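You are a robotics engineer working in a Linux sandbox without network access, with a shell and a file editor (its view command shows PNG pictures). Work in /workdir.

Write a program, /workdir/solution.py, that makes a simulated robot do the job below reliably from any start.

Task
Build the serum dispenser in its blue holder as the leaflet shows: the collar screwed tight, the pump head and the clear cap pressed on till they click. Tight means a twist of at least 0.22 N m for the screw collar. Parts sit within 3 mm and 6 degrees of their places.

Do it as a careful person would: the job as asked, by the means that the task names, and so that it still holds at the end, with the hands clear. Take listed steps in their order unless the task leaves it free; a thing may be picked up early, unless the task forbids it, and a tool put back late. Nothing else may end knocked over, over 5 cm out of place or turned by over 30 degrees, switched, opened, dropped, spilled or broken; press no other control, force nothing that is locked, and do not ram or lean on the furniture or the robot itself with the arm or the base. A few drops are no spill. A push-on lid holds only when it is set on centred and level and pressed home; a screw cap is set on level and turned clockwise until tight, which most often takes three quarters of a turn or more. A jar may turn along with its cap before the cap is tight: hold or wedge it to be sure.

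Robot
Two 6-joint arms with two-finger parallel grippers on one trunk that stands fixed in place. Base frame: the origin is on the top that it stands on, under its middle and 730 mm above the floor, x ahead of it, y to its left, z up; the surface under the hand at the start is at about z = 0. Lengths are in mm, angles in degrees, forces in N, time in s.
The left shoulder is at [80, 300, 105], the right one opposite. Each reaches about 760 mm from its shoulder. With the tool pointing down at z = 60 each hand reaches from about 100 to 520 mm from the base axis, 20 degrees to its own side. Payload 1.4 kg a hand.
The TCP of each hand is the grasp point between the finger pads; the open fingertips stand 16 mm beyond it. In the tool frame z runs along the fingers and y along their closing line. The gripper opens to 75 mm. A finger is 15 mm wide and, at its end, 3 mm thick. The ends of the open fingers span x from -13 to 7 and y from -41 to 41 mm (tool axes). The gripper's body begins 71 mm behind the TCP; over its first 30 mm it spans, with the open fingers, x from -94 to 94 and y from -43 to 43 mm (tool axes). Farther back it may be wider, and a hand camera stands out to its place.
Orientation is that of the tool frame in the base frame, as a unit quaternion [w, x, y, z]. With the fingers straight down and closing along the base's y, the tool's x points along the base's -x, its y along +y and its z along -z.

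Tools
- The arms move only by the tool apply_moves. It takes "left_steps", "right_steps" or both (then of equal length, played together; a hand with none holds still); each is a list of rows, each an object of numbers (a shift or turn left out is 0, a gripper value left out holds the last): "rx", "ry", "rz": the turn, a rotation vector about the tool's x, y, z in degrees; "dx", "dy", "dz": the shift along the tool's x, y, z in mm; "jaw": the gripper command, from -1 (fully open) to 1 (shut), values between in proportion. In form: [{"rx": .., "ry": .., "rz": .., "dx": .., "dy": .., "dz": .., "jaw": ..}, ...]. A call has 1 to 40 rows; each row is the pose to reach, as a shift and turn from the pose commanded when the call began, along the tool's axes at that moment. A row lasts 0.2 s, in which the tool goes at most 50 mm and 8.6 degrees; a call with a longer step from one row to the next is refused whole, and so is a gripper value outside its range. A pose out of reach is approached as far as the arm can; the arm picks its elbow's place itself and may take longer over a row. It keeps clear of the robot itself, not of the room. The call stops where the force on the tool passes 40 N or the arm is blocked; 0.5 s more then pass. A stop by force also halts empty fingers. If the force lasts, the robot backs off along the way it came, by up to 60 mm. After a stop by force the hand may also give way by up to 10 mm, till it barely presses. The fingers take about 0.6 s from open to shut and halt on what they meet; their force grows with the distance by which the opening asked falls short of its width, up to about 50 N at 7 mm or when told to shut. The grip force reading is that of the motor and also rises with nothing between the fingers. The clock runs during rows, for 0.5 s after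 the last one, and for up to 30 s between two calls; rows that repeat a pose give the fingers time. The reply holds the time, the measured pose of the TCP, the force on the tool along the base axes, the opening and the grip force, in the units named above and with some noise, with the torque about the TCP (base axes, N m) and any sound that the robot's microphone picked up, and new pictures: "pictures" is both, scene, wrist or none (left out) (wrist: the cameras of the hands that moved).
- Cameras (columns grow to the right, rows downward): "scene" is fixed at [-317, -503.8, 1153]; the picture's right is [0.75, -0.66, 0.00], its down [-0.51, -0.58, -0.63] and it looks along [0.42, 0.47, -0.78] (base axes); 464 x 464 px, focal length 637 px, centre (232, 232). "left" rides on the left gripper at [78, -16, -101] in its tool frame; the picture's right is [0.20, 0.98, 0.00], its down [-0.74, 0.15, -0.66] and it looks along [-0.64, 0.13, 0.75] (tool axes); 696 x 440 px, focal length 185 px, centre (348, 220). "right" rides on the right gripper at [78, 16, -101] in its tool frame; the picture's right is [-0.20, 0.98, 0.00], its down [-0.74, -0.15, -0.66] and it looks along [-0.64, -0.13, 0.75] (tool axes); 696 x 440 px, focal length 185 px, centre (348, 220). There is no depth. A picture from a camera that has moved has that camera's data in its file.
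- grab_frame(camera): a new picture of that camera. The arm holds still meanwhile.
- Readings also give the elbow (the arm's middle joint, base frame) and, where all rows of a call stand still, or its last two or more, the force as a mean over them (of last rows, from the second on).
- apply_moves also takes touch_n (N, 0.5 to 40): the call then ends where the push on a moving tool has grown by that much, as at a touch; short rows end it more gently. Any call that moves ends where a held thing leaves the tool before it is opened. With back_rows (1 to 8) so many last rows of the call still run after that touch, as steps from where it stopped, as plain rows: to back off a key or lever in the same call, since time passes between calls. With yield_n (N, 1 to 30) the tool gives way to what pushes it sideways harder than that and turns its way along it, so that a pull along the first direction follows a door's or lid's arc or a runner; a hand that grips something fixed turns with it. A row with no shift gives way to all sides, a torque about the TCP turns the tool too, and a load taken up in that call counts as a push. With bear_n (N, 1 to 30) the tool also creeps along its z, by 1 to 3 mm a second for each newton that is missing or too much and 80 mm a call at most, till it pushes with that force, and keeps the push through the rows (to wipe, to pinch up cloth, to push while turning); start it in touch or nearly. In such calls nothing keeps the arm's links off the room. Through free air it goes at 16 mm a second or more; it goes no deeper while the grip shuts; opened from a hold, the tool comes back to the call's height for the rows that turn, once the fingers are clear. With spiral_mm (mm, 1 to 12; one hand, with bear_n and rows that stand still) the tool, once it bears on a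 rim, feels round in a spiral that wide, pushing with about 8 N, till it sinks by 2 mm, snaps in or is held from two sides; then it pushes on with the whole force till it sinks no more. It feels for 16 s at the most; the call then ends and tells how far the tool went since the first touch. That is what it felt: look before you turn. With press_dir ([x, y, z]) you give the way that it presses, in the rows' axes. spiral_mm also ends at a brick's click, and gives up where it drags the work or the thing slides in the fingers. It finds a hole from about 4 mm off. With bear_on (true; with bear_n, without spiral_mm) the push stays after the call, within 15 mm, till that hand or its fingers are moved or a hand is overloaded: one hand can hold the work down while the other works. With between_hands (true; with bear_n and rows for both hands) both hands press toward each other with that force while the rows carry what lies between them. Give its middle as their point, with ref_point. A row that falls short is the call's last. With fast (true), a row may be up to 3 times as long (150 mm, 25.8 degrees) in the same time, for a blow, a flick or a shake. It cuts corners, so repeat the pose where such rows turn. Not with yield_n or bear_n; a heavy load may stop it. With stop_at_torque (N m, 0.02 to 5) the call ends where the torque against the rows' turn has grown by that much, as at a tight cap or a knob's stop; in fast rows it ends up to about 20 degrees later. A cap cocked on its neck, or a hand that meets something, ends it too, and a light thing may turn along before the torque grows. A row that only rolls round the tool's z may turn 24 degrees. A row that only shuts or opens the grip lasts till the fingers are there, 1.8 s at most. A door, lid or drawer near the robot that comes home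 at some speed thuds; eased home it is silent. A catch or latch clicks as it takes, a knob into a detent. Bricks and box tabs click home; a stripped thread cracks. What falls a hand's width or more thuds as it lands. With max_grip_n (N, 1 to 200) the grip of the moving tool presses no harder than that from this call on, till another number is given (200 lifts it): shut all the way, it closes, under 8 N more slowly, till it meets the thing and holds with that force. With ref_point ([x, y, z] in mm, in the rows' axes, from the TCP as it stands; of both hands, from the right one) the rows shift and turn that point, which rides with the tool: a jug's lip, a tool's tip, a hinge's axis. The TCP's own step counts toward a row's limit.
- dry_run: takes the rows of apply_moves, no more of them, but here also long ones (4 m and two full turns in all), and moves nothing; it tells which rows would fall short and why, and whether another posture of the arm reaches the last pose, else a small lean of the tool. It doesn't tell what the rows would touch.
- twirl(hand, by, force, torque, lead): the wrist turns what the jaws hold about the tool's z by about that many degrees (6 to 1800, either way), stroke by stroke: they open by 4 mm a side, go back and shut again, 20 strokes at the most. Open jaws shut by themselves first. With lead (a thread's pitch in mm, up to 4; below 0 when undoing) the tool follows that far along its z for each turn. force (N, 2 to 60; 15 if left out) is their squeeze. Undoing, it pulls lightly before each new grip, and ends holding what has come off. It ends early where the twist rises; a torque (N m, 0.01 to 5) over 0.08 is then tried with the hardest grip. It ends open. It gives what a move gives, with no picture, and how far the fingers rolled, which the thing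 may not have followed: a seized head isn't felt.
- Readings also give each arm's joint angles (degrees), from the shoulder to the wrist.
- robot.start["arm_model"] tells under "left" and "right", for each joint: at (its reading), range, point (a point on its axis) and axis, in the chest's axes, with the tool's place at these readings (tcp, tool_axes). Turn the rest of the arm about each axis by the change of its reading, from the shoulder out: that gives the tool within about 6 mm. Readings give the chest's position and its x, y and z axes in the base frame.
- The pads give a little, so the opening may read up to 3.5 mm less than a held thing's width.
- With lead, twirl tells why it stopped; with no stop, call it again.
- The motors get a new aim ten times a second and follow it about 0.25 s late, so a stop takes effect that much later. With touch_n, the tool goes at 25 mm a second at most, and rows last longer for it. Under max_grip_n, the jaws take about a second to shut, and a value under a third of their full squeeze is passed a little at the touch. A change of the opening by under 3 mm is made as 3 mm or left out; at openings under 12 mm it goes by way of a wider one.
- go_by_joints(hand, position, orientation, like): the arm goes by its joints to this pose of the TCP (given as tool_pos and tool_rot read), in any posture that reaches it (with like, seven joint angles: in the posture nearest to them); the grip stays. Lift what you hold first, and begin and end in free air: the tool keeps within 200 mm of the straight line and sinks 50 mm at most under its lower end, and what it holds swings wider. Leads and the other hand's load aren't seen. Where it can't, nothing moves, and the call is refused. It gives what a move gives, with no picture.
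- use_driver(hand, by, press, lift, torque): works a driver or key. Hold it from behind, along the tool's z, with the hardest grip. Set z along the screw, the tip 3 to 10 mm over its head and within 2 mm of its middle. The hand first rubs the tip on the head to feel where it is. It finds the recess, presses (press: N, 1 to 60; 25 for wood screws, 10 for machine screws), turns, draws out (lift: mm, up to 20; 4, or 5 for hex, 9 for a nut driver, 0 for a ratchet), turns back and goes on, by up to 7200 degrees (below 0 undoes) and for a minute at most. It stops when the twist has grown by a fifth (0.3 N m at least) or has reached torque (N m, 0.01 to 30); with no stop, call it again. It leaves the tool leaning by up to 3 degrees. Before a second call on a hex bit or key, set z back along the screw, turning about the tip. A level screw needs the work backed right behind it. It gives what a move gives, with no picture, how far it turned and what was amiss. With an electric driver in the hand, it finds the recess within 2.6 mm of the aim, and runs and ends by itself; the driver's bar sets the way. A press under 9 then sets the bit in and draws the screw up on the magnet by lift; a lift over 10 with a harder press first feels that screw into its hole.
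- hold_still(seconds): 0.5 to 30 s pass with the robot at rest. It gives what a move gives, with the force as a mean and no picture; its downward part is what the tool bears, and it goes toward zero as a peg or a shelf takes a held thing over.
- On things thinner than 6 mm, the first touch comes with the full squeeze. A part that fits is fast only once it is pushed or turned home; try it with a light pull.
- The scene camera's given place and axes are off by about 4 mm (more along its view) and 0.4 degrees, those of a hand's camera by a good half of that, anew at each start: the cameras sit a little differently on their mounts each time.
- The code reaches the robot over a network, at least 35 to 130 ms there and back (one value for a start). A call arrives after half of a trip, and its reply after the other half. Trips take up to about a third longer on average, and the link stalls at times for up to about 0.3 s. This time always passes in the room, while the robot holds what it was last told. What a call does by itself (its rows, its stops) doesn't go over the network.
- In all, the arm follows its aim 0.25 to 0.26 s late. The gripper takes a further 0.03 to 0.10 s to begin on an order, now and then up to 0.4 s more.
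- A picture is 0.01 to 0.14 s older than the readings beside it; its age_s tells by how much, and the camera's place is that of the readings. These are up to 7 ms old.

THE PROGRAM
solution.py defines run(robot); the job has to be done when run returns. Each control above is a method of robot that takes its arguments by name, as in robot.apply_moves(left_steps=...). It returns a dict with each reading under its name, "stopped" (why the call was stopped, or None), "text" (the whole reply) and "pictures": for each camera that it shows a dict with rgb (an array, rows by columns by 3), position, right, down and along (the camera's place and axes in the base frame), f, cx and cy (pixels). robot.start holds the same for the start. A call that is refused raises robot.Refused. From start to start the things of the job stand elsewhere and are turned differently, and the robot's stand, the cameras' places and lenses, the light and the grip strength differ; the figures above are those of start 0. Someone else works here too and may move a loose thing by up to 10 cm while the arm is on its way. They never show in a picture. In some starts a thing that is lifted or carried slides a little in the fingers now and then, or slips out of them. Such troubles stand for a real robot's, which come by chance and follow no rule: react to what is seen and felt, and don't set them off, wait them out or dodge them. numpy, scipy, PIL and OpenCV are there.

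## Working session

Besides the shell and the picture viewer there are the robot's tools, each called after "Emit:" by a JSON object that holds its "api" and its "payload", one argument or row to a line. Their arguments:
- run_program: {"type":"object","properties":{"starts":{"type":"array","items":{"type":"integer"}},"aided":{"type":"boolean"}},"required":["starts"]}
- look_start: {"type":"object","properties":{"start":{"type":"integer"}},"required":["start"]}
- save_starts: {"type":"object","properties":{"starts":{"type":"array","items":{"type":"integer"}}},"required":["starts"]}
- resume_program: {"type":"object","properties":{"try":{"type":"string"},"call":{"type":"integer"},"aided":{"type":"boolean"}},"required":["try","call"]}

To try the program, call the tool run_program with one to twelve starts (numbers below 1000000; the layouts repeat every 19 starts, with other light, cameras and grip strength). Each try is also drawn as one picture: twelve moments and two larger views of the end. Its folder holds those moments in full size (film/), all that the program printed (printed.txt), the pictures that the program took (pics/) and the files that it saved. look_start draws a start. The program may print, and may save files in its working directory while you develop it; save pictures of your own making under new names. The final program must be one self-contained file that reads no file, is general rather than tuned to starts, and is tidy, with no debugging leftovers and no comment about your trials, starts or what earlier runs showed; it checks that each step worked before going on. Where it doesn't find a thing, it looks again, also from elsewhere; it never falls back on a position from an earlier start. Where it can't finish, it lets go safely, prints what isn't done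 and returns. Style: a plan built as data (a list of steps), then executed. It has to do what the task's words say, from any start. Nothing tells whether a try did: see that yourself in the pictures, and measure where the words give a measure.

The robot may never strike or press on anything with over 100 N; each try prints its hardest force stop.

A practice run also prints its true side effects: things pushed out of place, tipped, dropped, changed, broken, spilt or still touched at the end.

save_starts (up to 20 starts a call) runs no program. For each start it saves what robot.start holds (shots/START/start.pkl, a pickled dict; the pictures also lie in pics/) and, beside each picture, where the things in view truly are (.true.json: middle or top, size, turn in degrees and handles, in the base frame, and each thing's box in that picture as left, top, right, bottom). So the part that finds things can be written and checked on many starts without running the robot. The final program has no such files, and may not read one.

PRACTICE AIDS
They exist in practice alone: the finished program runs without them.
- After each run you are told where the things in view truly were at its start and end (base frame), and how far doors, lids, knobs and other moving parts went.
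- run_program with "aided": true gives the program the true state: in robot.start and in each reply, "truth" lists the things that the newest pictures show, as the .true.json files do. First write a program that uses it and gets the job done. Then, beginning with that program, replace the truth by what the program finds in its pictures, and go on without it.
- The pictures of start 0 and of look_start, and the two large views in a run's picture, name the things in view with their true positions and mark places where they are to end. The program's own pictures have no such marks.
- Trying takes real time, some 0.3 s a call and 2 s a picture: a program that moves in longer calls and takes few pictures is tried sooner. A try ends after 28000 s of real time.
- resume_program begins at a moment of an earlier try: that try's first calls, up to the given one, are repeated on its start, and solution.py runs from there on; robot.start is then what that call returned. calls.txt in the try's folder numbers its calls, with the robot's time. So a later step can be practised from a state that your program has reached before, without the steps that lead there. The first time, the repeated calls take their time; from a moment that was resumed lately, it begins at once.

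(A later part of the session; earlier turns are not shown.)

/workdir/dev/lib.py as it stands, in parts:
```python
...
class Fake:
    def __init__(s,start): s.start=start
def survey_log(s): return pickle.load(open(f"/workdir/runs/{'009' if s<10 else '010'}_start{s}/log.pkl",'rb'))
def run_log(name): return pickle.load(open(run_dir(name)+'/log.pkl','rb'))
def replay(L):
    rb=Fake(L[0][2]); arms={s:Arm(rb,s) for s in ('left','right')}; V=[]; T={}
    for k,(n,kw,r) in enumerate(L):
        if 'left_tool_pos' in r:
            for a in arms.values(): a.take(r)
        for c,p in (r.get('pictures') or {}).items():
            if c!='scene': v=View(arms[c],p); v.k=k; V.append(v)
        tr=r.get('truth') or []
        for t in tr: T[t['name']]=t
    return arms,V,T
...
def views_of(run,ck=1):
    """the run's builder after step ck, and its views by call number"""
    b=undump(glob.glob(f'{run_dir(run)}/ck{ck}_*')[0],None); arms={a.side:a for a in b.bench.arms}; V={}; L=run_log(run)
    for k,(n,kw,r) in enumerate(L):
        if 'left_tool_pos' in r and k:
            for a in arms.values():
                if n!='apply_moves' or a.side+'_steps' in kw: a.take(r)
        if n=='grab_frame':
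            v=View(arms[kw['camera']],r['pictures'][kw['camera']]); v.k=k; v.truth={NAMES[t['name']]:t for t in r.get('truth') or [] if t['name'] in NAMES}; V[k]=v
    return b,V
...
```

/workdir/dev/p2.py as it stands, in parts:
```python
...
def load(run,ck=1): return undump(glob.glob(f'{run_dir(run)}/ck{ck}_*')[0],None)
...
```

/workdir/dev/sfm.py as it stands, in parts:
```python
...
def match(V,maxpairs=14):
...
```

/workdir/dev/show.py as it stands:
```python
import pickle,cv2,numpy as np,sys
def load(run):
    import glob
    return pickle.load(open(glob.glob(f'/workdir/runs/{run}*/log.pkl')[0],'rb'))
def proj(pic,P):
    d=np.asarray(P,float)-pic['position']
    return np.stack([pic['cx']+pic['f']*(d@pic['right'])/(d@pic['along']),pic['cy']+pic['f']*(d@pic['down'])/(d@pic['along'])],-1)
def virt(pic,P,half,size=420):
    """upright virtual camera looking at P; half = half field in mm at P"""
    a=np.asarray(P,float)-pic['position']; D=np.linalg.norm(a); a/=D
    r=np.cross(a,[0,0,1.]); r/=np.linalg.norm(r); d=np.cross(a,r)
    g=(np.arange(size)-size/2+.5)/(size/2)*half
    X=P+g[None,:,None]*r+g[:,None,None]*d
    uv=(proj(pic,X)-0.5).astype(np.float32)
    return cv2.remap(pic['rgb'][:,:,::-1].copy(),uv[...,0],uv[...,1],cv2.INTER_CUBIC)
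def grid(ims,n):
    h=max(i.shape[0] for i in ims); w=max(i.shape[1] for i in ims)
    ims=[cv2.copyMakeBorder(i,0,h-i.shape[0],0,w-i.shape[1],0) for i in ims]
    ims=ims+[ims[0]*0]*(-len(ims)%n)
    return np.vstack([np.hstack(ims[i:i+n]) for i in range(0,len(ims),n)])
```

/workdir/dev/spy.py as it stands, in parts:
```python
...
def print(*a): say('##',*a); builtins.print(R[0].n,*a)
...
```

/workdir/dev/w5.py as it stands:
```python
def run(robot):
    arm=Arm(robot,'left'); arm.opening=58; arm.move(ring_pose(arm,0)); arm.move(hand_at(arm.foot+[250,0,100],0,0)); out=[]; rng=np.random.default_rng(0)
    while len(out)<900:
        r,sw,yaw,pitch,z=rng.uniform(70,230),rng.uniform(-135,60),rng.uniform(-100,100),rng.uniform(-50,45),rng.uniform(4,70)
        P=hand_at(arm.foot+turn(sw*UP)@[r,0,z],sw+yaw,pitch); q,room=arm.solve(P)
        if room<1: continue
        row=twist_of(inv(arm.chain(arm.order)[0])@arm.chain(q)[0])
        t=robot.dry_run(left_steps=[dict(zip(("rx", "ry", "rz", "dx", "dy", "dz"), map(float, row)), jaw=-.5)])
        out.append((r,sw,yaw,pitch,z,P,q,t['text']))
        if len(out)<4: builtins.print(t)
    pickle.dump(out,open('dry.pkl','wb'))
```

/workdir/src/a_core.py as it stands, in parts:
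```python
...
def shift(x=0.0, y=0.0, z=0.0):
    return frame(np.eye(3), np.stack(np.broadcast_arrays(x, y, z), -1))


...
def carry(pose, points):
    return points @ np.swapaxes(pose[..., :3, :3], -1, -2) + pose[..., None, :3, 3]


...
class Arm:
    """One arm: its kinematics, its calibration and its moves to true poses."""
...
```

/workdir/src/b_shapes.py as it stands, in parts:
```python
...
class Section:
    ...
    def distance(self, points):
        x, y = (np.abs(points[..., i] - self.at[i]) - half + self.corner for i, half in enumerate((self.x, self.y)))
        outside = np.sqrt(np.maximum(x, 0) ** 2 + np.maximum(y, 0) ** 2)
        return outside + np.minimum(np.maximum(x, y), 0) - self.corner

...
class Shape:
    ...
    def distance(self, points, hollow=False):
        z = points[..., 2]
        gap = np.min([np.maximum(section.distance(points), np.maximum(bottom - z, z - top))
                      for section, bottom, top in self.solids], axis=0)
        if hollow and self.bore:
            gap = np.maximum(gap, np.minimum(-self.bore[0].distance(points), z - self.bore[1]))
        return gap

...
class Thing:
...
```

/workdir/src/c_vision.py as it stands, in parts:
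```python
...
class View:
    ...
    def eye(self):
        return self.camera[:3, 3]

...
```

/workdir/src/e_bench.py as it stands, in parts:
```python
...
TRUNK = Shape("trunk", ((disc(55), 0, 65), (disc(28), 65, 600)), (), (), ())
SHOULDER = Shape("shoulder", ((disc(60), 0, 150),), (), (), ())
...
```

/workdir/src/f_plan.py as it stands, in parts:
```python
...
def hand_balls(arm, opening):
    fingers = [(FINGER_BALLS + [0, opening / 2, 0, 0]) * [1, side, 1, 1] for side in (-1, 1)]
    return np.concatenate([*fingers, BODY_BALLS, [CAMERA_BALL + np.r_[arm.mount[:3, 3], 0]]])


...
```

```bash
cd /workdir; cat > dev/dr.py <<'E'
exec(open('/workdir/dev/lib.py').read())
import re,collections
D=pickle.load(open('/workdir/runs/037_start1/dry.pkl','rb'))
st=pickle.load(open('/workdir/shots/1/start.pkl','rb')); arm=Arm(Fake(st),'left')
X=np.array([d[:5] for d in D]); P=np.array([d[5] for d in D]); Q=np.array([d[6] for d in D])
bad=np.array(["no clear posture" in d[-1] and 'body' in d[-1] for d in D]); ok=np.array(['every row' in d[-1] for d in D]); other=~bad&~ok
B=hand_balls(arm,58); M=carry(P,B[:,:3])
tr=(Thing(TRUNK,np.eye(4)).distance(M)-B[:,3]).min(1); sh=(Thing(SHOULDER,shift(*arm.foot)).distance(M)-B[:,3]).min(1)
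print('trunk gap / shoulder gap: bad,other,ok')
E=[-99,-20,0,10,20,30,45,60,90,999]
for a,b in zip(E,E[1:]):
    print('%4d'%a,' '.join('%2d,%2d,%2d |'%(bad[m].sum(),other[m].sum(),ok[m].sum()) for c,d in zip(E,E[1:]) for m in [(tr>=a)&(tr<b)&(sh>=c)&(sh<d)]))
m=(np.minimum(tr,sh)>10)&~ok
for i in np.flatnonzero(m)[:70]: print(X[i].round(),'tr %.0f sh %.0f'%(tr[i],sh[i]),Q[i].round(),'BAD' if bad[i] else 'other',re.findall(r'short by [^;]*',D[i][-1]))
print(arm.pivots,arm.limits)
E
python3 dev/dr.py
```

```text
trunk gap / shoulder gap: bad,other,ok
 -99  0, 0, 0 |  0, 0, 0 |  2, 0, 0 |  4, 1, 0 |  2, 0, 1 |  6, 0, 0 |  4, 0, 2 |  7, 2, 1 | 20, 0, 1 |
 -20  0, 0, 0 |  5, 0, 0 |  0, 1, 0 |  5, 1, 2 |  2, 1, 3 |  2, 1, 1 |  1, 1, 7 |  6, 3, 2 |  1, 0, 1 |
   0  0, 0, 0 |  2, 1, 0 |  1, 0, 0 |  1, 0, 2 |  1, 2, 1 |  0, 1, 1 |  0, 0, 2 |  0, 2, 2 |  0, 1, 0 |
  10  1, 0, 0 |  2, 2, 0 |  2, 0, 0 |  3, 0, 0 |  1, 1, 2 |  0, 2, 3 |  0, 1, 3 |  0, 2, 5 |  0, 1, 2 |
  20  1, 0, 0 |  0, 2, 1 |  3, 0, 0 |  2, 1, 1 |  0, 0, 3 |  0, 1, 5 |  0, 1, 2 |  0, 3, 2 |  1, 1, 0 |
  30  3, 0, 0 |  3, 1, 0 |  2, 1, 1 |  2, 3, 1 |  0, 4, 1 |  1, 3, 1 |  0, 0, 4 |  0, 1, 4 |  0, 1, 4 |
  45 11, 0, 0 |  8, 4, 0 |  2, 0, 0 |  3, 1, 4 |  2, 1, 1 |  0, 1, 1 |  0, 1, 4 |  0, 4, 3 |  0, 0, 1 |
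  60 14, 0, 0 | 12, 5, 1 |  3, 1, 6 |  4, 4, 2 |  1, 1, 4 |  0, 3, 1 |  0, 1, 3 |  0, 3, 5 |  0, 1, 2 |
  90 99, 1, 0 | 53, 2,25 |  6, 2,32 |  4, 1,45 |  2, 1,52 |  0, 0,44 |  0, 1,47 |  0, 0,83 |  0, 0,48 |
[135. -96. -82.   5.  24.] tr 40 sh 14 [108. -29. 144.  63.  85. -70.] BAD ['short by 106.0 mm and 61.0 degrees']
[ 161. -134.   55.   43.   43.] tr 115 sh 15 [168. -32. 145.  65. 133.  89.] other ['short by 263.0 mm and 59.0 degrees']
[ 216. -110.  -85.  -43.   61.] tr 14 sh 111 [145.  18. 117.  76. 122. -42.] other ['short by 228.0 mm and 94.0 degrees']
[ 82. -87.  15. -13.  69.] tr 39 sh 17 [ 79. -19. 133.  79.  88.   7.] other ['short by 84.0 mm and 23.0 degrees']
[ 213. -126.  -60.   10.   56.] tr 23 sh 68 [128. -12. 126.  61.  81. -57.] other ['short by 225.0 mm and 93.0 degrees']
[ 212. -120.  -98.  -22.   30.] tr 57 sh 71 [150.  -2. 132.  58. 111. -67.] other ['short by 234.0 mm and 80.0 degrees']
[123. -87.  45.  -5.  14.] tr 51 sh 21 [ 72. -17. 142.  59.  87.  30.] BAD ['short by 16.0 mm and 2.0 degrees']
[ 200. -118.   83.   24.   17.] tr 14 sh 42 [126. -13. 135.  58. 114.  92.] other ['short by 154.0 mm and 16.0 degrees']
[ 194. -132.   13.  -32.   55.] tr 21 sh 109 [127.  25. 101.  85.  86.   6.] BAD ['short by 123.0 mm and 35.0 degrees']
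[ 133. -109.  -77.   -0.   42.] tr 59 sh 17 [126. -27. 140.  67.  91. -60.] BAD ['short by 167.0 mm and 88.0 degrees']
[ 190. -125.  -46.  -15.   60.] tr 51 sh 64 [140.   3. 116.  72.  98. -31.] other ['short by 195.0 mm and 82.0 degrees']
[ 84. -76.  29. -24.  51.] tr 86 sh 13 [ 59.  -5. 133.  76.  85.  11.] BAD ['short by 40.0 mm and 9.0 degrees']
[ 156. -121.  -31.    3.   68.] tr 32 sh 12 [126. -20. 128.  67.  89. -25.] other ['short by 111.0 mm and 46.0 degrees']
[ 126. -127.   97.  -43.    6.] tr 28 sh 15 [ 72.  12. 143.  60.  63.  33.] BAD ['short by 141.0 mm and 21.0 degrees']
[ 104. -108.   59.  -36.   26.] tr 29 sh 18 [ 74.   9. 133.  71.  76.  20.] BAD ['short by 101.0 mm and 20.0 degrees']
[ 163. -115.   99.   12.   34.] tr 26 sh 39 [113. -23. 138.  66. 102.  97.] other ['short by 136.0 mm and 7.0 degrees']
[130. -89. -99. -47.  69.] tr 63 sh 17 [146.   4. 137.  78. 119. -31.] other ['short by 153.0 mm and 88.0 degrees']
[ 158. -130.  -59.   -7.   39.] tr 82 sh 37 [147. -11. 132.  64.  95. -41.] other ['short by 223.0 mm and 100.0 degrees']
[ 164. -104.   99.   19.   26.] tr 17 sh 35 [109. -20. 138.  67. 108. 105.] other ['short by 106.0 mm and 5.0 degrees']
[ 224. -134.  -84.   14.   18.] tr 29 sh 68 [134.  -8. 130.  55.  76. -85.] other ['short by 263.0 mm and 83.0 degrees']
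[ 82.  55.  15. -18.  59.] tr 262 sh 17 [-63. -13. 133.  77.  88.   6.] BAD ['short by 11.0 mm and 3.0 degrees']
[  88. -128.    6.  -26.   46.] tr 19 sh 17 [125.  -0. 131.  76.  89.   2.] BAD ['short by 166.0 mm and 62.0 degrees']
[ 155. -115.   72.   18.   14.] tr 37 sh 22 [119. -27. 144.  57. 107.  76.] other ['short by 126.0 mm and 16.0 degrees']
[ 159. -130.  -30.  -49.   24.] tr 75 sh 86 [146.  37. 106.  85. 101. -10.] other ['short by 250.0 mm and 101.0 degrees']
[ 148. -102.  -52.    8.   44.] tr 28 sh 19 [107. -26. 138.  62.  84. -47.] other ['short by 59.0 mm and 28.0 degrees']
[ 131. -133.  -10.  -24.   70.] tr 63 sh 40 [138.   4. 119.  81.  92.  -5.] other ['short by 193.0 mm and 76.0 degrees']
[ 178. -134.   52.   10.   67.] tr 47 sh 67 [130. -20. 129.  65.  97.  48.] other ['short by 238.0 mm and 48.0 degrees']
[129. -84.  90. -48.  45.] tr 105 sh 25 [ 31.  13. 135.  73.  63.  27.] BAD ['short by 40.0 mm and 7.0 degrees']
[ 161. -120.   95.  -39.   36.] tr 20 sh 48 [ 74.   6. 136.  66.  61.  42.] other ['short by 127.0 mm and 17.0 degrees']
[ 111. -116.  -64.  -26.   59.] tr 87 sh 21 [150.  -6. 132.  76. 103. -28.] other ['short by 182.0 mm and 98.0 degrees']
[ 156. -111.   44.   14.   33.] tr 36 sh 34 [111. -28. 141.  57.  99.  43.] other ['short by 197.0 mm and 39.0 degrees']
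[ 216. -133.  -30.  -35.   35.] tr 77 sh 128 [145.  32.  97.  84. 100. -15.] other ['short by 282.0 mm and 102.0 degrees']
[ 75.  54.  12. -42.  25.] tr 317 sh 14 [-62.  17. 130.  75.  87.   3.] BAD ['short by 32.0 mm and 11.0 degrees']
[ 152. -126.  -80.  -23.   60.] tr 97 sh 47 [159.  -7. 130.  72. 107. -45.] other ['short by 210.0 mm and 86.0 degrees']
[ 131. -117.  -31.  -32.   53.] tr 38 sh 36 [133.  12. 120.  80.  98. -13.] other ['short by 173.0 mm and 73.0 degrees']
[ 160. -110.  -90.   30.   13.] tr 18 sh 29 [  92.  -17.  140.   65.   62. -110.] other ['short by 167.0 mm and 77.0 degrees']
[ 176. -116.  -79.  -12.   48.] tr 47 sh 53 [139. -10. 130.  66. 100. -55.] other ['short by 206.0 mm and 90.0 degrees']
[ 121. -117.  -38.  -31.   40.] tr 56 sh 22 [137.   9. 125.  75.  99. -16.] other ['short by 177.0 mm and 80.0 degrees']
[ 133. -112.  -84.   -5.   13.] tr 68 sh 17 [136. -23. 145.  59.  95. -60.] BAD ['short by 180.0 mm and 86.0 degrees']
[ 194. -107.  -83.  -27.   14.] tr 19 sh 87 [138.   8. 130.  59. 112. -49.] other ['short by 217.0 mm and 95.0 degrees']
[ 156. -122.  -90.    1.   19.] tr 69 sh 30 [138. -22. 142.  59.  89. -75.] other ['short by 201.0 mm and 79.0 degrees']
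[ 133. -128.  -32.  -48.   37.] tr 77 sh 59 [146.  29. 114.  83. 101. -10.] other ['short by 225.0 mm and 98.0 degrees']
[ 118. -109.   89.  -32.   57.] tr 68 sh 12 [ 61.  -7. 137.  74.  70.  36.] BAD ['short by 52.0 mm and 6.0 degrees']
[ 141. -105.   99.  -13.   37.] tr 53 sh 18 [ 72. -22. 142.  65.  78.  64.] BAD ['short by 94.0 mm and 4.0 degrees']
[ 95. -56. -26. -36.  14.] tr 12 sh 12 [ 72.  15. 130.  70.  96.  -8.] BAD ['short by 27.0 mm and 10.0 degrees']
[127. -88.  52.   8.  33.] tr 54 sh 19 [ 81. -31. 142.  62.  95.  45.] BAD ['short by 30.0 mm and 4.0 degrees']
[ 151. -119.   75.   14.   26.] tr 43 sh 28 [119. -27. 142.  61. 103.  75.] other ['short by 130.0 mm and 16.0 degrees']
[139. -88.  98. -27.  48.] tr 91 sh 20 [ 42. -12. 140.  69.  68.  49.] BAD ['short by 48.0 mm and 5.0 degrees']
[ 223. -119.  -38.  -10.   59.] tr 16 sh 84 [128.   7. 111.  70.  95. -28.] other ['short by 111.0 mm and 41.0 degrees']
[104. -44. -18.  -3.  66.] tr 116 sh 18 [ 50. -24. 133.  73.  91. -12.] BAD ['short by 9.0 mm and 3.0 degrees']
[ 172. -116.  -75.  -47.   44.] tr 60 sh 78 [153.  22. 121.  77. 117. -29.] other ['short by 228.0 mm and 100.0 degrees']
[ 87. -73.  20. -22.  43.] tr 74 sh 12 [ 62.  -6. 134.  74.  87.   8.] BAD ['short by 43.0 mm and 10.0 degrees']
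[ 194. -117.  -32.   31.   53.] tr 32 sh 11 [106. -35. 142.  48.  69. -39.] other ['short by 172.0 mm and 68.0 degrees']
[138. -91.  74. -12.  26.] tr 61 sh 28 [ 64. -14. 139.  63.  81.  47.] BAD ['short by 45.0 mm and 3.0 degrees']
[ 186. -126.  -14.  -46.   14.] tr 30 sh 121 [133.  41.  98.  87.  95.  -5.] other ['short by 231.0 mm and 79.0 degrees']
[135. -88. -63.  -7.  28.] tr 12 sh 21 [108. -17. 139.  63.  95. -42.] BAD ['short by 83.0 mm and 43.0 degrees']
[ 138. -125. -100.  -10.   31.] tr 81 sh 14 [156. -25. 144.  64.  99. -69.] other ['short by 199.0 mm and 74.0 degrees']
[ 151. -118.  -75.   22.   20.] tr 39 sh 25 [109. -28. 144.  61.  69. -83.] other ['short by 177.0 mm and 82.0 degrees']
[140. -84. -88. -31.  46.] tr 32 sh 33 [126.  -3. 136.  70. 112. -41.] BAD ['short by 76.0 mm and 43.0 degrees']
[ 188. -113.  -77.  -18.   69.] tr 36 sh 81 [138.  -3. 122.  72. 104. -50.] other ['short by 207.0 mm and 92.0 degrees']
[ 161. -130.  -61.   16.   44.] tr 52 sh 40 [127. -27. 138.  62.  76. -63.] other ['short by 208.0 mm and 92.0 degrees']
[ 115. -124.  -57.  -45.   61.] tr 103 sh 29 [158.  16. 124.  83. 106. -17.] other ['short by 207.0 mm and 107.0 degrees']
[142. -92. -94. -17.  55.] tr 48 sh 23 [128. -19. 137.  70. 105. -57.] BAD ['short by 152.0 mm and 86.0 degrees']
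[ 124. -127.   79.  -16.   39.] tr 16 sh 19 [ 94. -16. 139.  68.  79.  45.] BAD ['short by 121.0 mm and 17.0 degrees']
[ 168. -121.  -53.  -37.   62.] tr 59 sh 78 [146.  18. 113.  82. 107. -23.] other ['short by 214.0 mm and 96.0 degrees']
[ 134. -126.  -81.   11.    8.] tr 71 sh 12 [130. -30. 147.  59.  79. -76.] other ['short by 194.0 mm and 82.0 degrees']
[133. -74. -98. -43.  59.] tr 41 sh 20 [129.   2. 138.  74. 118. -34.] BAD ['short by 51.0 mm and 33.0 degrees']
[ 206. -118.  -69.   -1.   41.] tr 22 sh 71 [129.  -8. 127.  61.  91. -58.] other ['short by 219.0 mm and 94.0 degrees']
[ 122. -112.  -69.  -22.   26.] tr 73 sh 16 [145.  -5. 137.  66. 103. -34.] other ['short by 190.0 mm and 100.0 degrees']
[ 141. -124.   96.   26.   20.] tr 54 sh 19 [139. -22. 141.  70. 114. 113.] other ['short by 169.0 mm and 17.0 degrees']
[[ 59.9 300.1  64.1]
 [ 79.9 299.9 105. ]
 [194.6 299.2 342.8]
 [446.7 297.5 348.6]
 [484.4 297.3 273.7]
 [444.  297.4 239.4]] [[-148.  173.]
 [ -88.  118.]
 [   2.  175.]
 [ -88.   88.]
 [   2.  178.]
 [-118.  118.]]
```

```bash
cd /workdir; cat > dev/q7.py <<'E'
exec(open('/workdir/dev/lib.py').read())
import re,collections
c=collections.Counter(); ex={}
for d in sorted(glob.glob('/workdir/runs/03[0-6]_*')):
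    try: L=pickle.load(open(d+'/log.pkl','rb'))
    except Exception as e: continue
    for k,(n,kw,r) in enumerate(L):
        if n!='apply_moves': continue
        t=r['text']; first=t.split('\n')
        key=(re.sub(r'[-\d.]+','N',str(r['stopped']))[:150],tuple(re.sub(r'[-\d.]+','N',x)[:150] for x in first if not re.match(r'^(t|left_|right_|chest|truth|heard|stopped)',x)),tuple(sorted(set(r)-{'truth','heard'})) if 0 else 0)
        c[key]+=1; ex.setdefault(key,(d,k,r))
    del L
for k,v in c.most_common(30): print(v,k,ex[k][:2])
for k in c:
    if 'reach' in str(k): print({a:b for a,b in ex[k][2].items() if a not in('truth','pictures')}); break
E
time python3 dev/q7.py
```

```text
7731 ('None', ("left joints allow a turn about the tool's z of: [N, N]",), 0) ('/workdir/runs/030_start10', 1)
4073 ('None', ("right joints allow a turn about the tool's z of: [N, N]",), 0) ('/workdir/runs/030_start10', 2)
191 ('None', ("right joints allow a turn about the tool's z of: [N, N]", 'stops so far: N, the hardest at N N'), 0) ('/workdir/runs/031_start21', 164)
124 ('None', ("left joints allow a turn about the tool's z of: [N, N]", 'stops so far: N, the hardest at N N'), 0) ('/workdir/runs/031_start11', 402)
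28 ('None', ("left hand out of reach, approached as far as the arm can: row N (row N: the arm would meet the robot's body; short by N mm and N degrees)", "left joints allow a turn about the tool's z of: [N, N]"), 0) ('/workdir/runs/030_start17', 56)
8 ('None', ('right hand out of reach, approached as far as the arm can: row N (row N: joint N at its end (N is at the shoulder); short by N mm and N degrees)', "right joints allow a turn about the tool's z of: [N, N]"), 0) ('/workdir/runs/030_start14', 315)
4 ('stopped in row N (left hand): the held thing left the tool; the commanded pose is now the measured one', ("left joints allow a turn about the tool's z of: [N, N]",), 0) ('/workdir/runs/030_start15', 64)
2 ('stopped in row N (right hand): the held thing left the tool; the commanded pose is now the measured one', ("right joints allow a turn about the tool's z of: [N, N]",), 0) ('/workdir/runs/030_start14', 68)
2 ('None', ('right hand out of reach, approached as far as the arm can: row N (row N: the arm would meet the other arm; short by N mm and N degrees)', "right joints allow a turn about the tool's z of: [N, N]"), 0) ('/workdir/runs/031_start6', 95)
2 ('None', ("right hand out of reach, approached as far as the arm can: row N (row N: the arm would meet the robot's body; short by N mm and N degrees)", "right joints allow a turn about the tool's z of: [N, N]"), 0) ('/workdir/runs/036_start2', 962)
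1 ('stopped in row N (left hand): the force on the tool passed its limit at N N (the readings are from after the stop); the commanded pose is now the meas', ("left joints allow a turn about the tool's z of: [N, N]", 'stops so far: N, the hardest at N N'), 0) ('/workdir/runs/031_start11', 401)
1 ('None', ('left hand out of reach, approached as far as the arm can: row N (row N: joint N at its end (N is at the shoulder); short by N mm and N degrees)', "left joints allow a turn about the tool's z of: [N, N]"), 0) ('/workdir/runs/031_start12', 362)
1 ('stopped in row N (right hand): the force on the tool passed its limit at N N (the readings are from after the stop); the commanded pose is now the mea', ("right joints allow a turn about the tool's z of: [N, N]", 'stops so far: N, the hardest at N N'), 0) ('/workdir/runs/031_start21', 163)
{'stopped': None, 'text': "t: 558.8\nleft_tool_pos: [232.7, 380.5, 178.1]\nleft_tool_rot: [0.041, -0.207, 0.977, 0.031]\nleft_contact_force: [0.3, -0.9, 0.1]\nleft_ft_torque: [-0.02, -0.01, 0.0]\nleft_gripper_width: 22.5\nleft_grasp_force: 0.0\nleft_joint angles: [-22.9, -11.6, 0.0, 102.2, 84.2, 92.5, 0.9]\nleft_elbow: [29.0, 287.0, 364.0]\nright_tool_pos: [305.0, -1.2, 158.8]\nright_tool_rot: [-0.039, 0.807, -0.587, -0.053]\nright_contact_force: [0.3, 0.4, 1.1]\nright_ft_torque: [0.0, 0.02, -0.03]\nright_gripper_width: 58.9\nright_grasp_force: 0.0\nright_joint angles: [53.4, 29.5, 0.0, 58.5, 87.6, 84.0, -54.4]\nright_elbow: [150.1, -180.0, 335.0]\nright hand out of reach, approached as far as the arm can: row 14 (row 14: joint 4 at its end (1 is at the shoulder); short by 3.0 mm and 3.0 degrees)\nright joints allow a turn about the tool's z of: [0.0, -60.0]\nchest position: [0.1, -0.1, 104.9]\nchest axes: [[1.0, 0.0, 0.0], [0.0, 1.0, 0.0], [0.0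, 0.0, 1.0]]", 't': 558.8, 'left_tool_pos': [232.7, 380.5, 178.1], 'left_tool_rot': [0.041, -0.207, 0.977, 0.031], 'left_contact_force': [0.3, -0.9, 0.1], 'left_ft_torque': [-0.02, -0.01, 0.0], 'left_gripper_width': 22.5, 'left_grasp_force': 0.0, 'left_joint angles': [-22.9, -11.6, 0.0, 102.2, 84.2, 92.5, 0.9], 'left_elbow': [29.0, 287.0, 364.0], 'right_tool_pos': [305.0, -1.2, 158.8], 'right_tool_rot': [-0.039, 0.807, -0.587, -0.053], 'right_contact_force': [0.3, 0.4, 1.1], 'right_ft_torque': [0.0, 0.02, -0.03], 'right_gripper_width': 58.9, 'right_grasp_force': 0.0, 'right_joint angles': [53.4, 29.5, 0.0, 58.5, 87.6, 84.0, -54.4], 'right_elbow': [150.1, -180.0, 335.0], 'right hand out of reach, approached as far as the arm can': 'row 14 (row 14: joint 4 at its end (1 is at the shoulder); short by 3.0 mm and 3.0 degrees)', "right joints allow a turn about the tool's z of": [0.0, -60.0], 'chest position': [0.1, -0.1, 104.9], 'chest axes': [[1.0, 0.0, 0.0], [0.0, 1.0, 0.0], [0.0, 0.0, 1.0]]}
real	0m5.648s
user	0m2.294s
sys	0m3.318s
```

```bash
cd /workdir; cat > dev/q7.py <<'E'
exec(open('/workdir/dev/lib.py').read())
import re,collections
for d in sorted(glob.glob('/workdir/runs/03[0-6]_*')):
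    try: L=pickle.load(open(d+'/log.pkl','rb'))
    except Exception as e: continue
    n0=0
    for k,(n,kw,r) in enumerate(L):
        if n!='apply_moves': continue
        s=[x for x in r['text'].split('\n') if 'out of reach' in x or 'passed its limit' in x]
        if s and n0<4:
            n0+=1; side=s[0].split()[0] if 'reach' in s[0] else ('left' if 'left_steps' in kw else 'right')
            print(d[14:],k,len(kw[side+'_steps']),re.sub('out of reach, approached as far as the arm can','',s[0])[:150],r[side+'_tool_pos'])
    del L
E
time python3 dev/q7.py; grep -n -B8 -A6 " 401 \| 402 " runs/031_start11/spy.txt | cut -c1-260 | head -50;  grep -n -B6 -A4 " 16[345] " runs/031_start21/spy.txt | cut -c1-260 | head -50
```

```text
030_start14 315 25 right hand : row 14 (row 14: joint 4 at its end (1 is at the shoulder); short by 3.0 mm and 3.0 degrees) [305.0, -1.2, 158.8]
030_start14 400 9 right hand : row 7 (row 7: joint 4 at its end (1 is at the shoulder); short by 8.0 mm and 0.0 degrees) [300.8, -5.7, 146.9]
030_start17 56 9 left hand : row 7 (row 7: the arm would meet the robot's body; short by 4.0 mm and 0.0 degrees) [93.2, 176.8, 75.3]
030_start17 59 9 left hand : row 1 (row 1: the arm would meet the robot's body; short by 8.0 mm and 0.0 degrees) [93.4, 177.2, 74.6]
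030_start17 60 9 left hand : row 1 (row 1: the arm would meet the robot's body; short by 7.0 mm and 0.0 degrees) [93.4, 177.2, 74.6]
030_start17 61 9 left hand : row 1 (row 1: the arm would meet the robot's body; short by 6.0 mm and 0.0 degrees) [93.4, 177.2, 74.6]
031_start11 401 2 stopped in row 2 (left hand): the force on the tool passed its limit at 40 N (the readings are from after the stop); the commanded pose is now the mea [243.5, 468.0, 147.3]
031_start12 362 9 left hand : row 7 (row 7: joint 4 at its end (1 is at the shoulder); short by 4.0 mm and 0.0 degrees) [298.5, -14.2, 155.6]
031_start20 270 3 right hand : row 2 (row 2: joint 4 at its end (1 is at the shoulder); short by 12.0 mm and 0.0 degrees) [288.0, -12.3, 162.9]
031_start20 348 9 right hand : row 6 (row 6: joint 4 at its end (1 is at the shoulder); short by 8.0 mm and 0.0 degrees) [301.4, 0.0, 143.9]
031_start21 163 2 stopped in row 2 (right hand): the force on the tool passed its limit at 40 N (the readings are from after the stop); the commanded pose is now the me [294.1, 7.5, 122.2]
031_start6 95 11 right hand : row 10 (row 10: the arm would meet the other arm; short by 5.0 mm and 0.0 degrees) [77.2, 152.0, 157.7]
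031_start6 110 6 right hand : row 3 (row 3: the arm would meet the other arm; short by 4.0 mm and 0.0 degrees) [75.3, 153.8, 143.4]
036_start13 78 8 left hand : row 2 (row 2: the arm would meet the robot's body; short by 5.0 mm and 1.0 degrees) [67.4, 152.9, 69.4]
036_start13 81 9 left hand : row 1 (row 1: the arm would meet the robot's body; short by 35.0 mm and 0.0 degrees) [67.3, 151.5, 68.0]
036_start13 82 9 left hand : row 1 (row 1: the arm would meet the robot's body; short by 30.0 mm and 0.0 degrees) [67.3, 151.5, 68.0]
036_start13 83 9 left hand : row 1 (row 1: the arm would meet the robot's body; short by 22.0 mm and 0.0 degrees) [67.3, 151.5, 68.0]
036_start14 474 4 right hand : row 2 (row 2: joint 4 at its end (1 is at the shoulder); short by 24.0 mm and 0.0 degrees) [281.0, -29.9, 165.1]
036_start14 556 9 right hand : row 6 (row 6: joint 4 at its end (1 is at the shoulder); short by 6.0 mm and 0.0 degrees) [305.1, -2.3, 143.0]
036_start2 639 9 right hand : row 7 (row 7: joint 4 at its end (1 is at the shoulder); short by 6.0 mm and 0.0 degrees) [303.3, 8.8, 154.7]
036_start2 962 6 right hand : row 4 (row 4: the arm would meet the robot's body; short by 11.0 mm and 4.0 degrees) [81.6, -179.1, 74.5]
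036_start2 964 12 right hand : row 2 (row 2: the arm would meet the robot's body; short by 6.0 mm and 1.0 degrees) [81.6, -179.2, 74.5]
150- 372 glance pump head [0.3 2.3] m0.95/67 tone 0.76 tip z 62.5 w 38.7
151- 374 glance pump head [-0.1 -0.3] m0.93/67 tone 0.76 tip z 34.6 w 38.7
152- 376 glance pump head [0.1 0.4] m0.96/67 tone 0.71 tip z 15.0 w 38.7
153- 380   settle [ 1.  -1.1 -3.7] -> [-0.6 -0.3  0.2] 4
154- 383 gripped [0.9 0.3] m0.97/36 in tool [ 0.1 -0.5 17.6] w 20.8 54.0
155- 389       TRUE pump head [250. 449. 153.   0.] (was [ 62. 516.  13.   0.] ) est [228.4 448.9 151.5]
156- 389   held [-0.1 -0.3  0.1  0.4 -0.  -0.7] m0.97/36 0.95 0.37 0.48 0.46  w 20.8
157- 389   stack drift [-0.1  0.1  0.2] case [-0.   0.1 -0.6] m0.88/172 m0.77/218 | foot [ -0.2   0.1 139.4] tilt 0.1
158: 401 HEARD snap
159: 401 feed [23. 28.] 135.0@0/-0 130.4@0/1 126.6@0/1 125.3@0/6 124.2@2/4 123.8@4/8 123.5@6/11 122.6@8/13 122.2@11/15 122.1@13/16 121.6@15/17 117.5@18/1 snap STOP stopped in row 2 (left hand): the force on the tool passed its limit at 40 N (the readings are f
160- 405       TRUE pump head [250. 450. 131.   1.] (was [250. 449. 153.   0.] )
161- 405   stack drift [-0.  -0.3  0.1] case [ 0.6  0.3 -0.2] m0.89/171 m0.61/258 | foot  
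162- 405 measure pump head 118.0 [0.69 0.48 0.27]
163- 405 time 994 robot 636.0
164- 405 ===== 8 press the cap on till it clicks
165- 405 plan left [ 7.5 59.6 41.4]
56- 143 feed [70.9 28. ] 89.2@0/1 87.9@0/3 87.4@2/1 87.5@4/8 87.4@7/9 87.4@9/12 86.9@12/11 81.9@14/15 81.5@13/17 80.4@16/18 75.7@18/18 72.5@17/17 67.2@18/18 64.0@17/18 59.9@17/16 57.0@17/18 51.4@18/17 48.4@17/17 43.7@18/16 41.3@17/18 36.3@18/18 33.6@18/18 27.4
57- 147       TRUE serum cartridge [299.  -1.  71.   1.] (was [300.   1. 141.   1.] )
58- 147   stack drift [ 0.1 -0.1 -0. ] case [-1.  -0.1 -0.3] m0.92/174 m0.73/144 | foot  
59- 147 measure cartridge 25.5 [0.07 0.29 0.33 0.74 0.74 0.74 0.2 ]
60- 147 plan right [ 7.5 51. ]
61- 150   settle [ 0.4  1.  -0.5] -> [ 0.3 -0.1  0.1] 1
62: 163 feed [20.5 30. ] 116.0@0/1 114.4@0/4 114.3@2/4 114.2@4/8 114.1@7/10 113.8@9/9 113.6@12/13 113.3@14/13 112.2@16/18 109.7@18/19 106.4@19/20 105.3@20/23 102.0@22/1 STOP stopped in row 2 (right hand): the force on the tool passed its limit at 40 N (the rea
63- 167       TRUE serum cartridge [300.   0.  58.   1.] (was [299.  -1.  71.   1.] )
64- 167   stack drift [ 0.3 -0.6  0.4] case [-1.6 -0.  -0.2] m0.94/174 m0.75/147 | foot  
65- 167 measure cartridge 13.6 [0.76 0.76 0.33 0.24 0.18 0.18 0.14]
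66- 167 time 507 robot 283.9
real	0m3.223s
user	0m1.880s
sys	0m1.443s
```

```bash
cd /workdir; cat dev/p2.py; echo ------; cat dev/p3.py; echo -----; cat dev/w3.py dev/mkck.py
```

```text
from lib import *
RUNS=['036_start%d'%s for s in (0,1,2,3,7,8,9,10,11,13,14,18)]+['031_start%d'%s for s in (4,5,6,12,15)]
def load(run,ck=1): return undump(glob.glob(f'{run_dir(run)}/ck{ck}_*')[0],None)
def fallen(bench,sh,rng,n,tilt=90):
    t0=bench.loose[sh]; out=[]
    while len(out)<n:
        a=rng.uniform(0,360); d=rng.uniform(25,70)
        t=Thing(sh,upright(t0.spot+turn(a*UP)[:,0]*d,a+rng.normal(0,15)+180*(rng.random()<.25))@sh.resting(tilt))
        P=carry(t.pose,np.concatenate([s.rim(z)[0] for s,lo,hi in sh.solids for z in np.linspace(lo,hi,8)]))
        if min(o.distance(P).min() for o in bench.things+bench.frame if o is not t0)>0 and bench.clutter.query(P)[0].min()>4: out.append(t)
    return out
if __name__=='__main__':
  rng=np.random.default_rng(0); R=[]
  for run in RUNS:
    b=load(run); bench=b.bench; part=PARTS[CASE]; row=[]
    for t in fallen(bench,CASE,rng,20):
        bench.loose[CASE]=t; r=[]
        for handles,op in (((61,),57.6),((61,),50),((61,38,14),57.6),((61,38,14),50),((61,50,38,26,14),50)):
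            import dataclasses
            holds=np.concatenate([side_holds(b.arm,t,dataclasses.replace(part,handle=h)) for h in handles]); P=t.pose@holds; P=P[-P[:,2,2]>.35]; best=-99
            for arm in bench.workers:
                g=clearance(bench,swoop(P),hand_balls(arm,op),[t]).min(0); ok=arm.solve(swoop(P))[1].min(0)>1
                best=max(best,g[ok].max(initial=-99))
            r.append(best)
        row.append(r)
    row=np.array(row); R.append(row); print(run,(row>6).mean(0),(row>1).mean(0),(row>-99).mean(0)[-1],flush=True)
  R=np.concatenate(R); print([(R>g).mean(0) for g in (6,3,1,-3,-98)])
------
from p2 import *
import dataclasses
for run,ck,sh,at,yaw in (('036_start3',1,CASE,(264.9,307.3),157),('036_start9',1,CASE,(315.8,-85.1),-90),('036_start0',2,CARTRIDGE,(127,191.5),79),('036_start1',2,CARTRIDGE,(428.5,-132.7),-73),('036_start8',2,CARTRIDGE,(252.1,168.7),59)):
    b=load(run,ck); bench=b.bench; part=PARTS[sh]
    t=bench.loose[sh]=Thing(sh,upright([*at,0],yaw)@sh.resting(90))
    for h in (part.handle,38,14):
        holds=side_holds(b.arm,t,dataclasses.replace(part,handle=h)); P=t.pose@holds; P=P[-P[:,2,2]>.35]; out=[]
        for arm in bench.workers:
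            g=clearance(bench,swoop(P),hand_balls(arm,part.opening),[t]).min(0); ok=arm.solve(swoop(P))[1].min(0)>1
            out.append('%s n%d ok%d gap %.0f (any %.0f)'%(arm.side,len(P),ok.sum(),g[ok].max(initial=-99),g.max()))
        print(run,sh.name,h,*out)
-----
def run(robot):
    f=glob.glob('/workdir/dev/ck/ck1_%.1f_*'%robot.start['t']) or [min(glob.glob('/workdir/dev/ck/ck1_*'),key=lambda f:abs(float(f.split('_')[1])-robot.start['t']))]
    n,k=map(int,f[0][:-4].split('_')[-2:])
    play_plan(robot,f[0],n,k,k+1)
"""mkck.py RUN CK CALL SIDE [drop-part]: a builder for resuming RUN at CALL"""
from lib import *
import os
run,ck,call,side=sys.argv[1],int(sys.argv[2]),int(sys.argv[3]),sys.argv[4]
b,V=views_of(run,ck); bench=b.bench
n1=int(glob.glob(run_dir(run)+'/ck1_*')[0].split('_')[-1][:-4])
bench.views=[v for k,v in V.items() if k<=n1 and v.arm in bench.workers]
L=run_log(run)
b0=undump(glob.glob(f'{run_dir(run)}/ck{ck}_*')[0],None)
for a,a0 in zip(bench.arms,b0.bench.arms):
    a.take(L[call][2]); a.order=a0.order
    a.held=None; a.held_width=0; a.middle=getattr(a,'middle',0.0); a.grip=np.eye(4)
    if a.side==side: a.order=a.q; a.aim=a.pose; b.arm=a; a.opening=float(sys.argv[6])
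n0=int(glob.glob(f'{run_dir(run)}/ck{ck}_*')[0].split('_')[-1][:-4])
if not L[call][2].get('stopped'):
    a=b.arm; o=[x for x in b0.bench.arms if x.side==side][0].order
    for n,kw,r in L[n0+1:call+1]:
        if side+'_steps' in kw:
            row=kw[side+'_steps'][-1]; P=a.chain(o)[0]@twist([row[k] for k in ('rx','ry','rz','dx','dy','dz')]); o=a.solve(P,np.array(r[side+'_joint angles'])[a.joints],a.chain)[0]
    print(o-a.q); a.order=o
b.first_grip=None
bench.robot=bench.arms[0].robot=bench.arms[1].robot=Fake(None)
if sys.argv[5]!='-': del bench.loose[SH[sys.argv[5]]]
print(b.__dict__.keys(),bench.__dict__.keys(),bench.arms[0].__dict__.keys(),L[call][2]['t'],L[call][0])
os.chdir('/workdir/dev/ck'); dump(b,f"ck1_{L[call][2]['t']:.1f}_{call}_{ck}.pkl")
```

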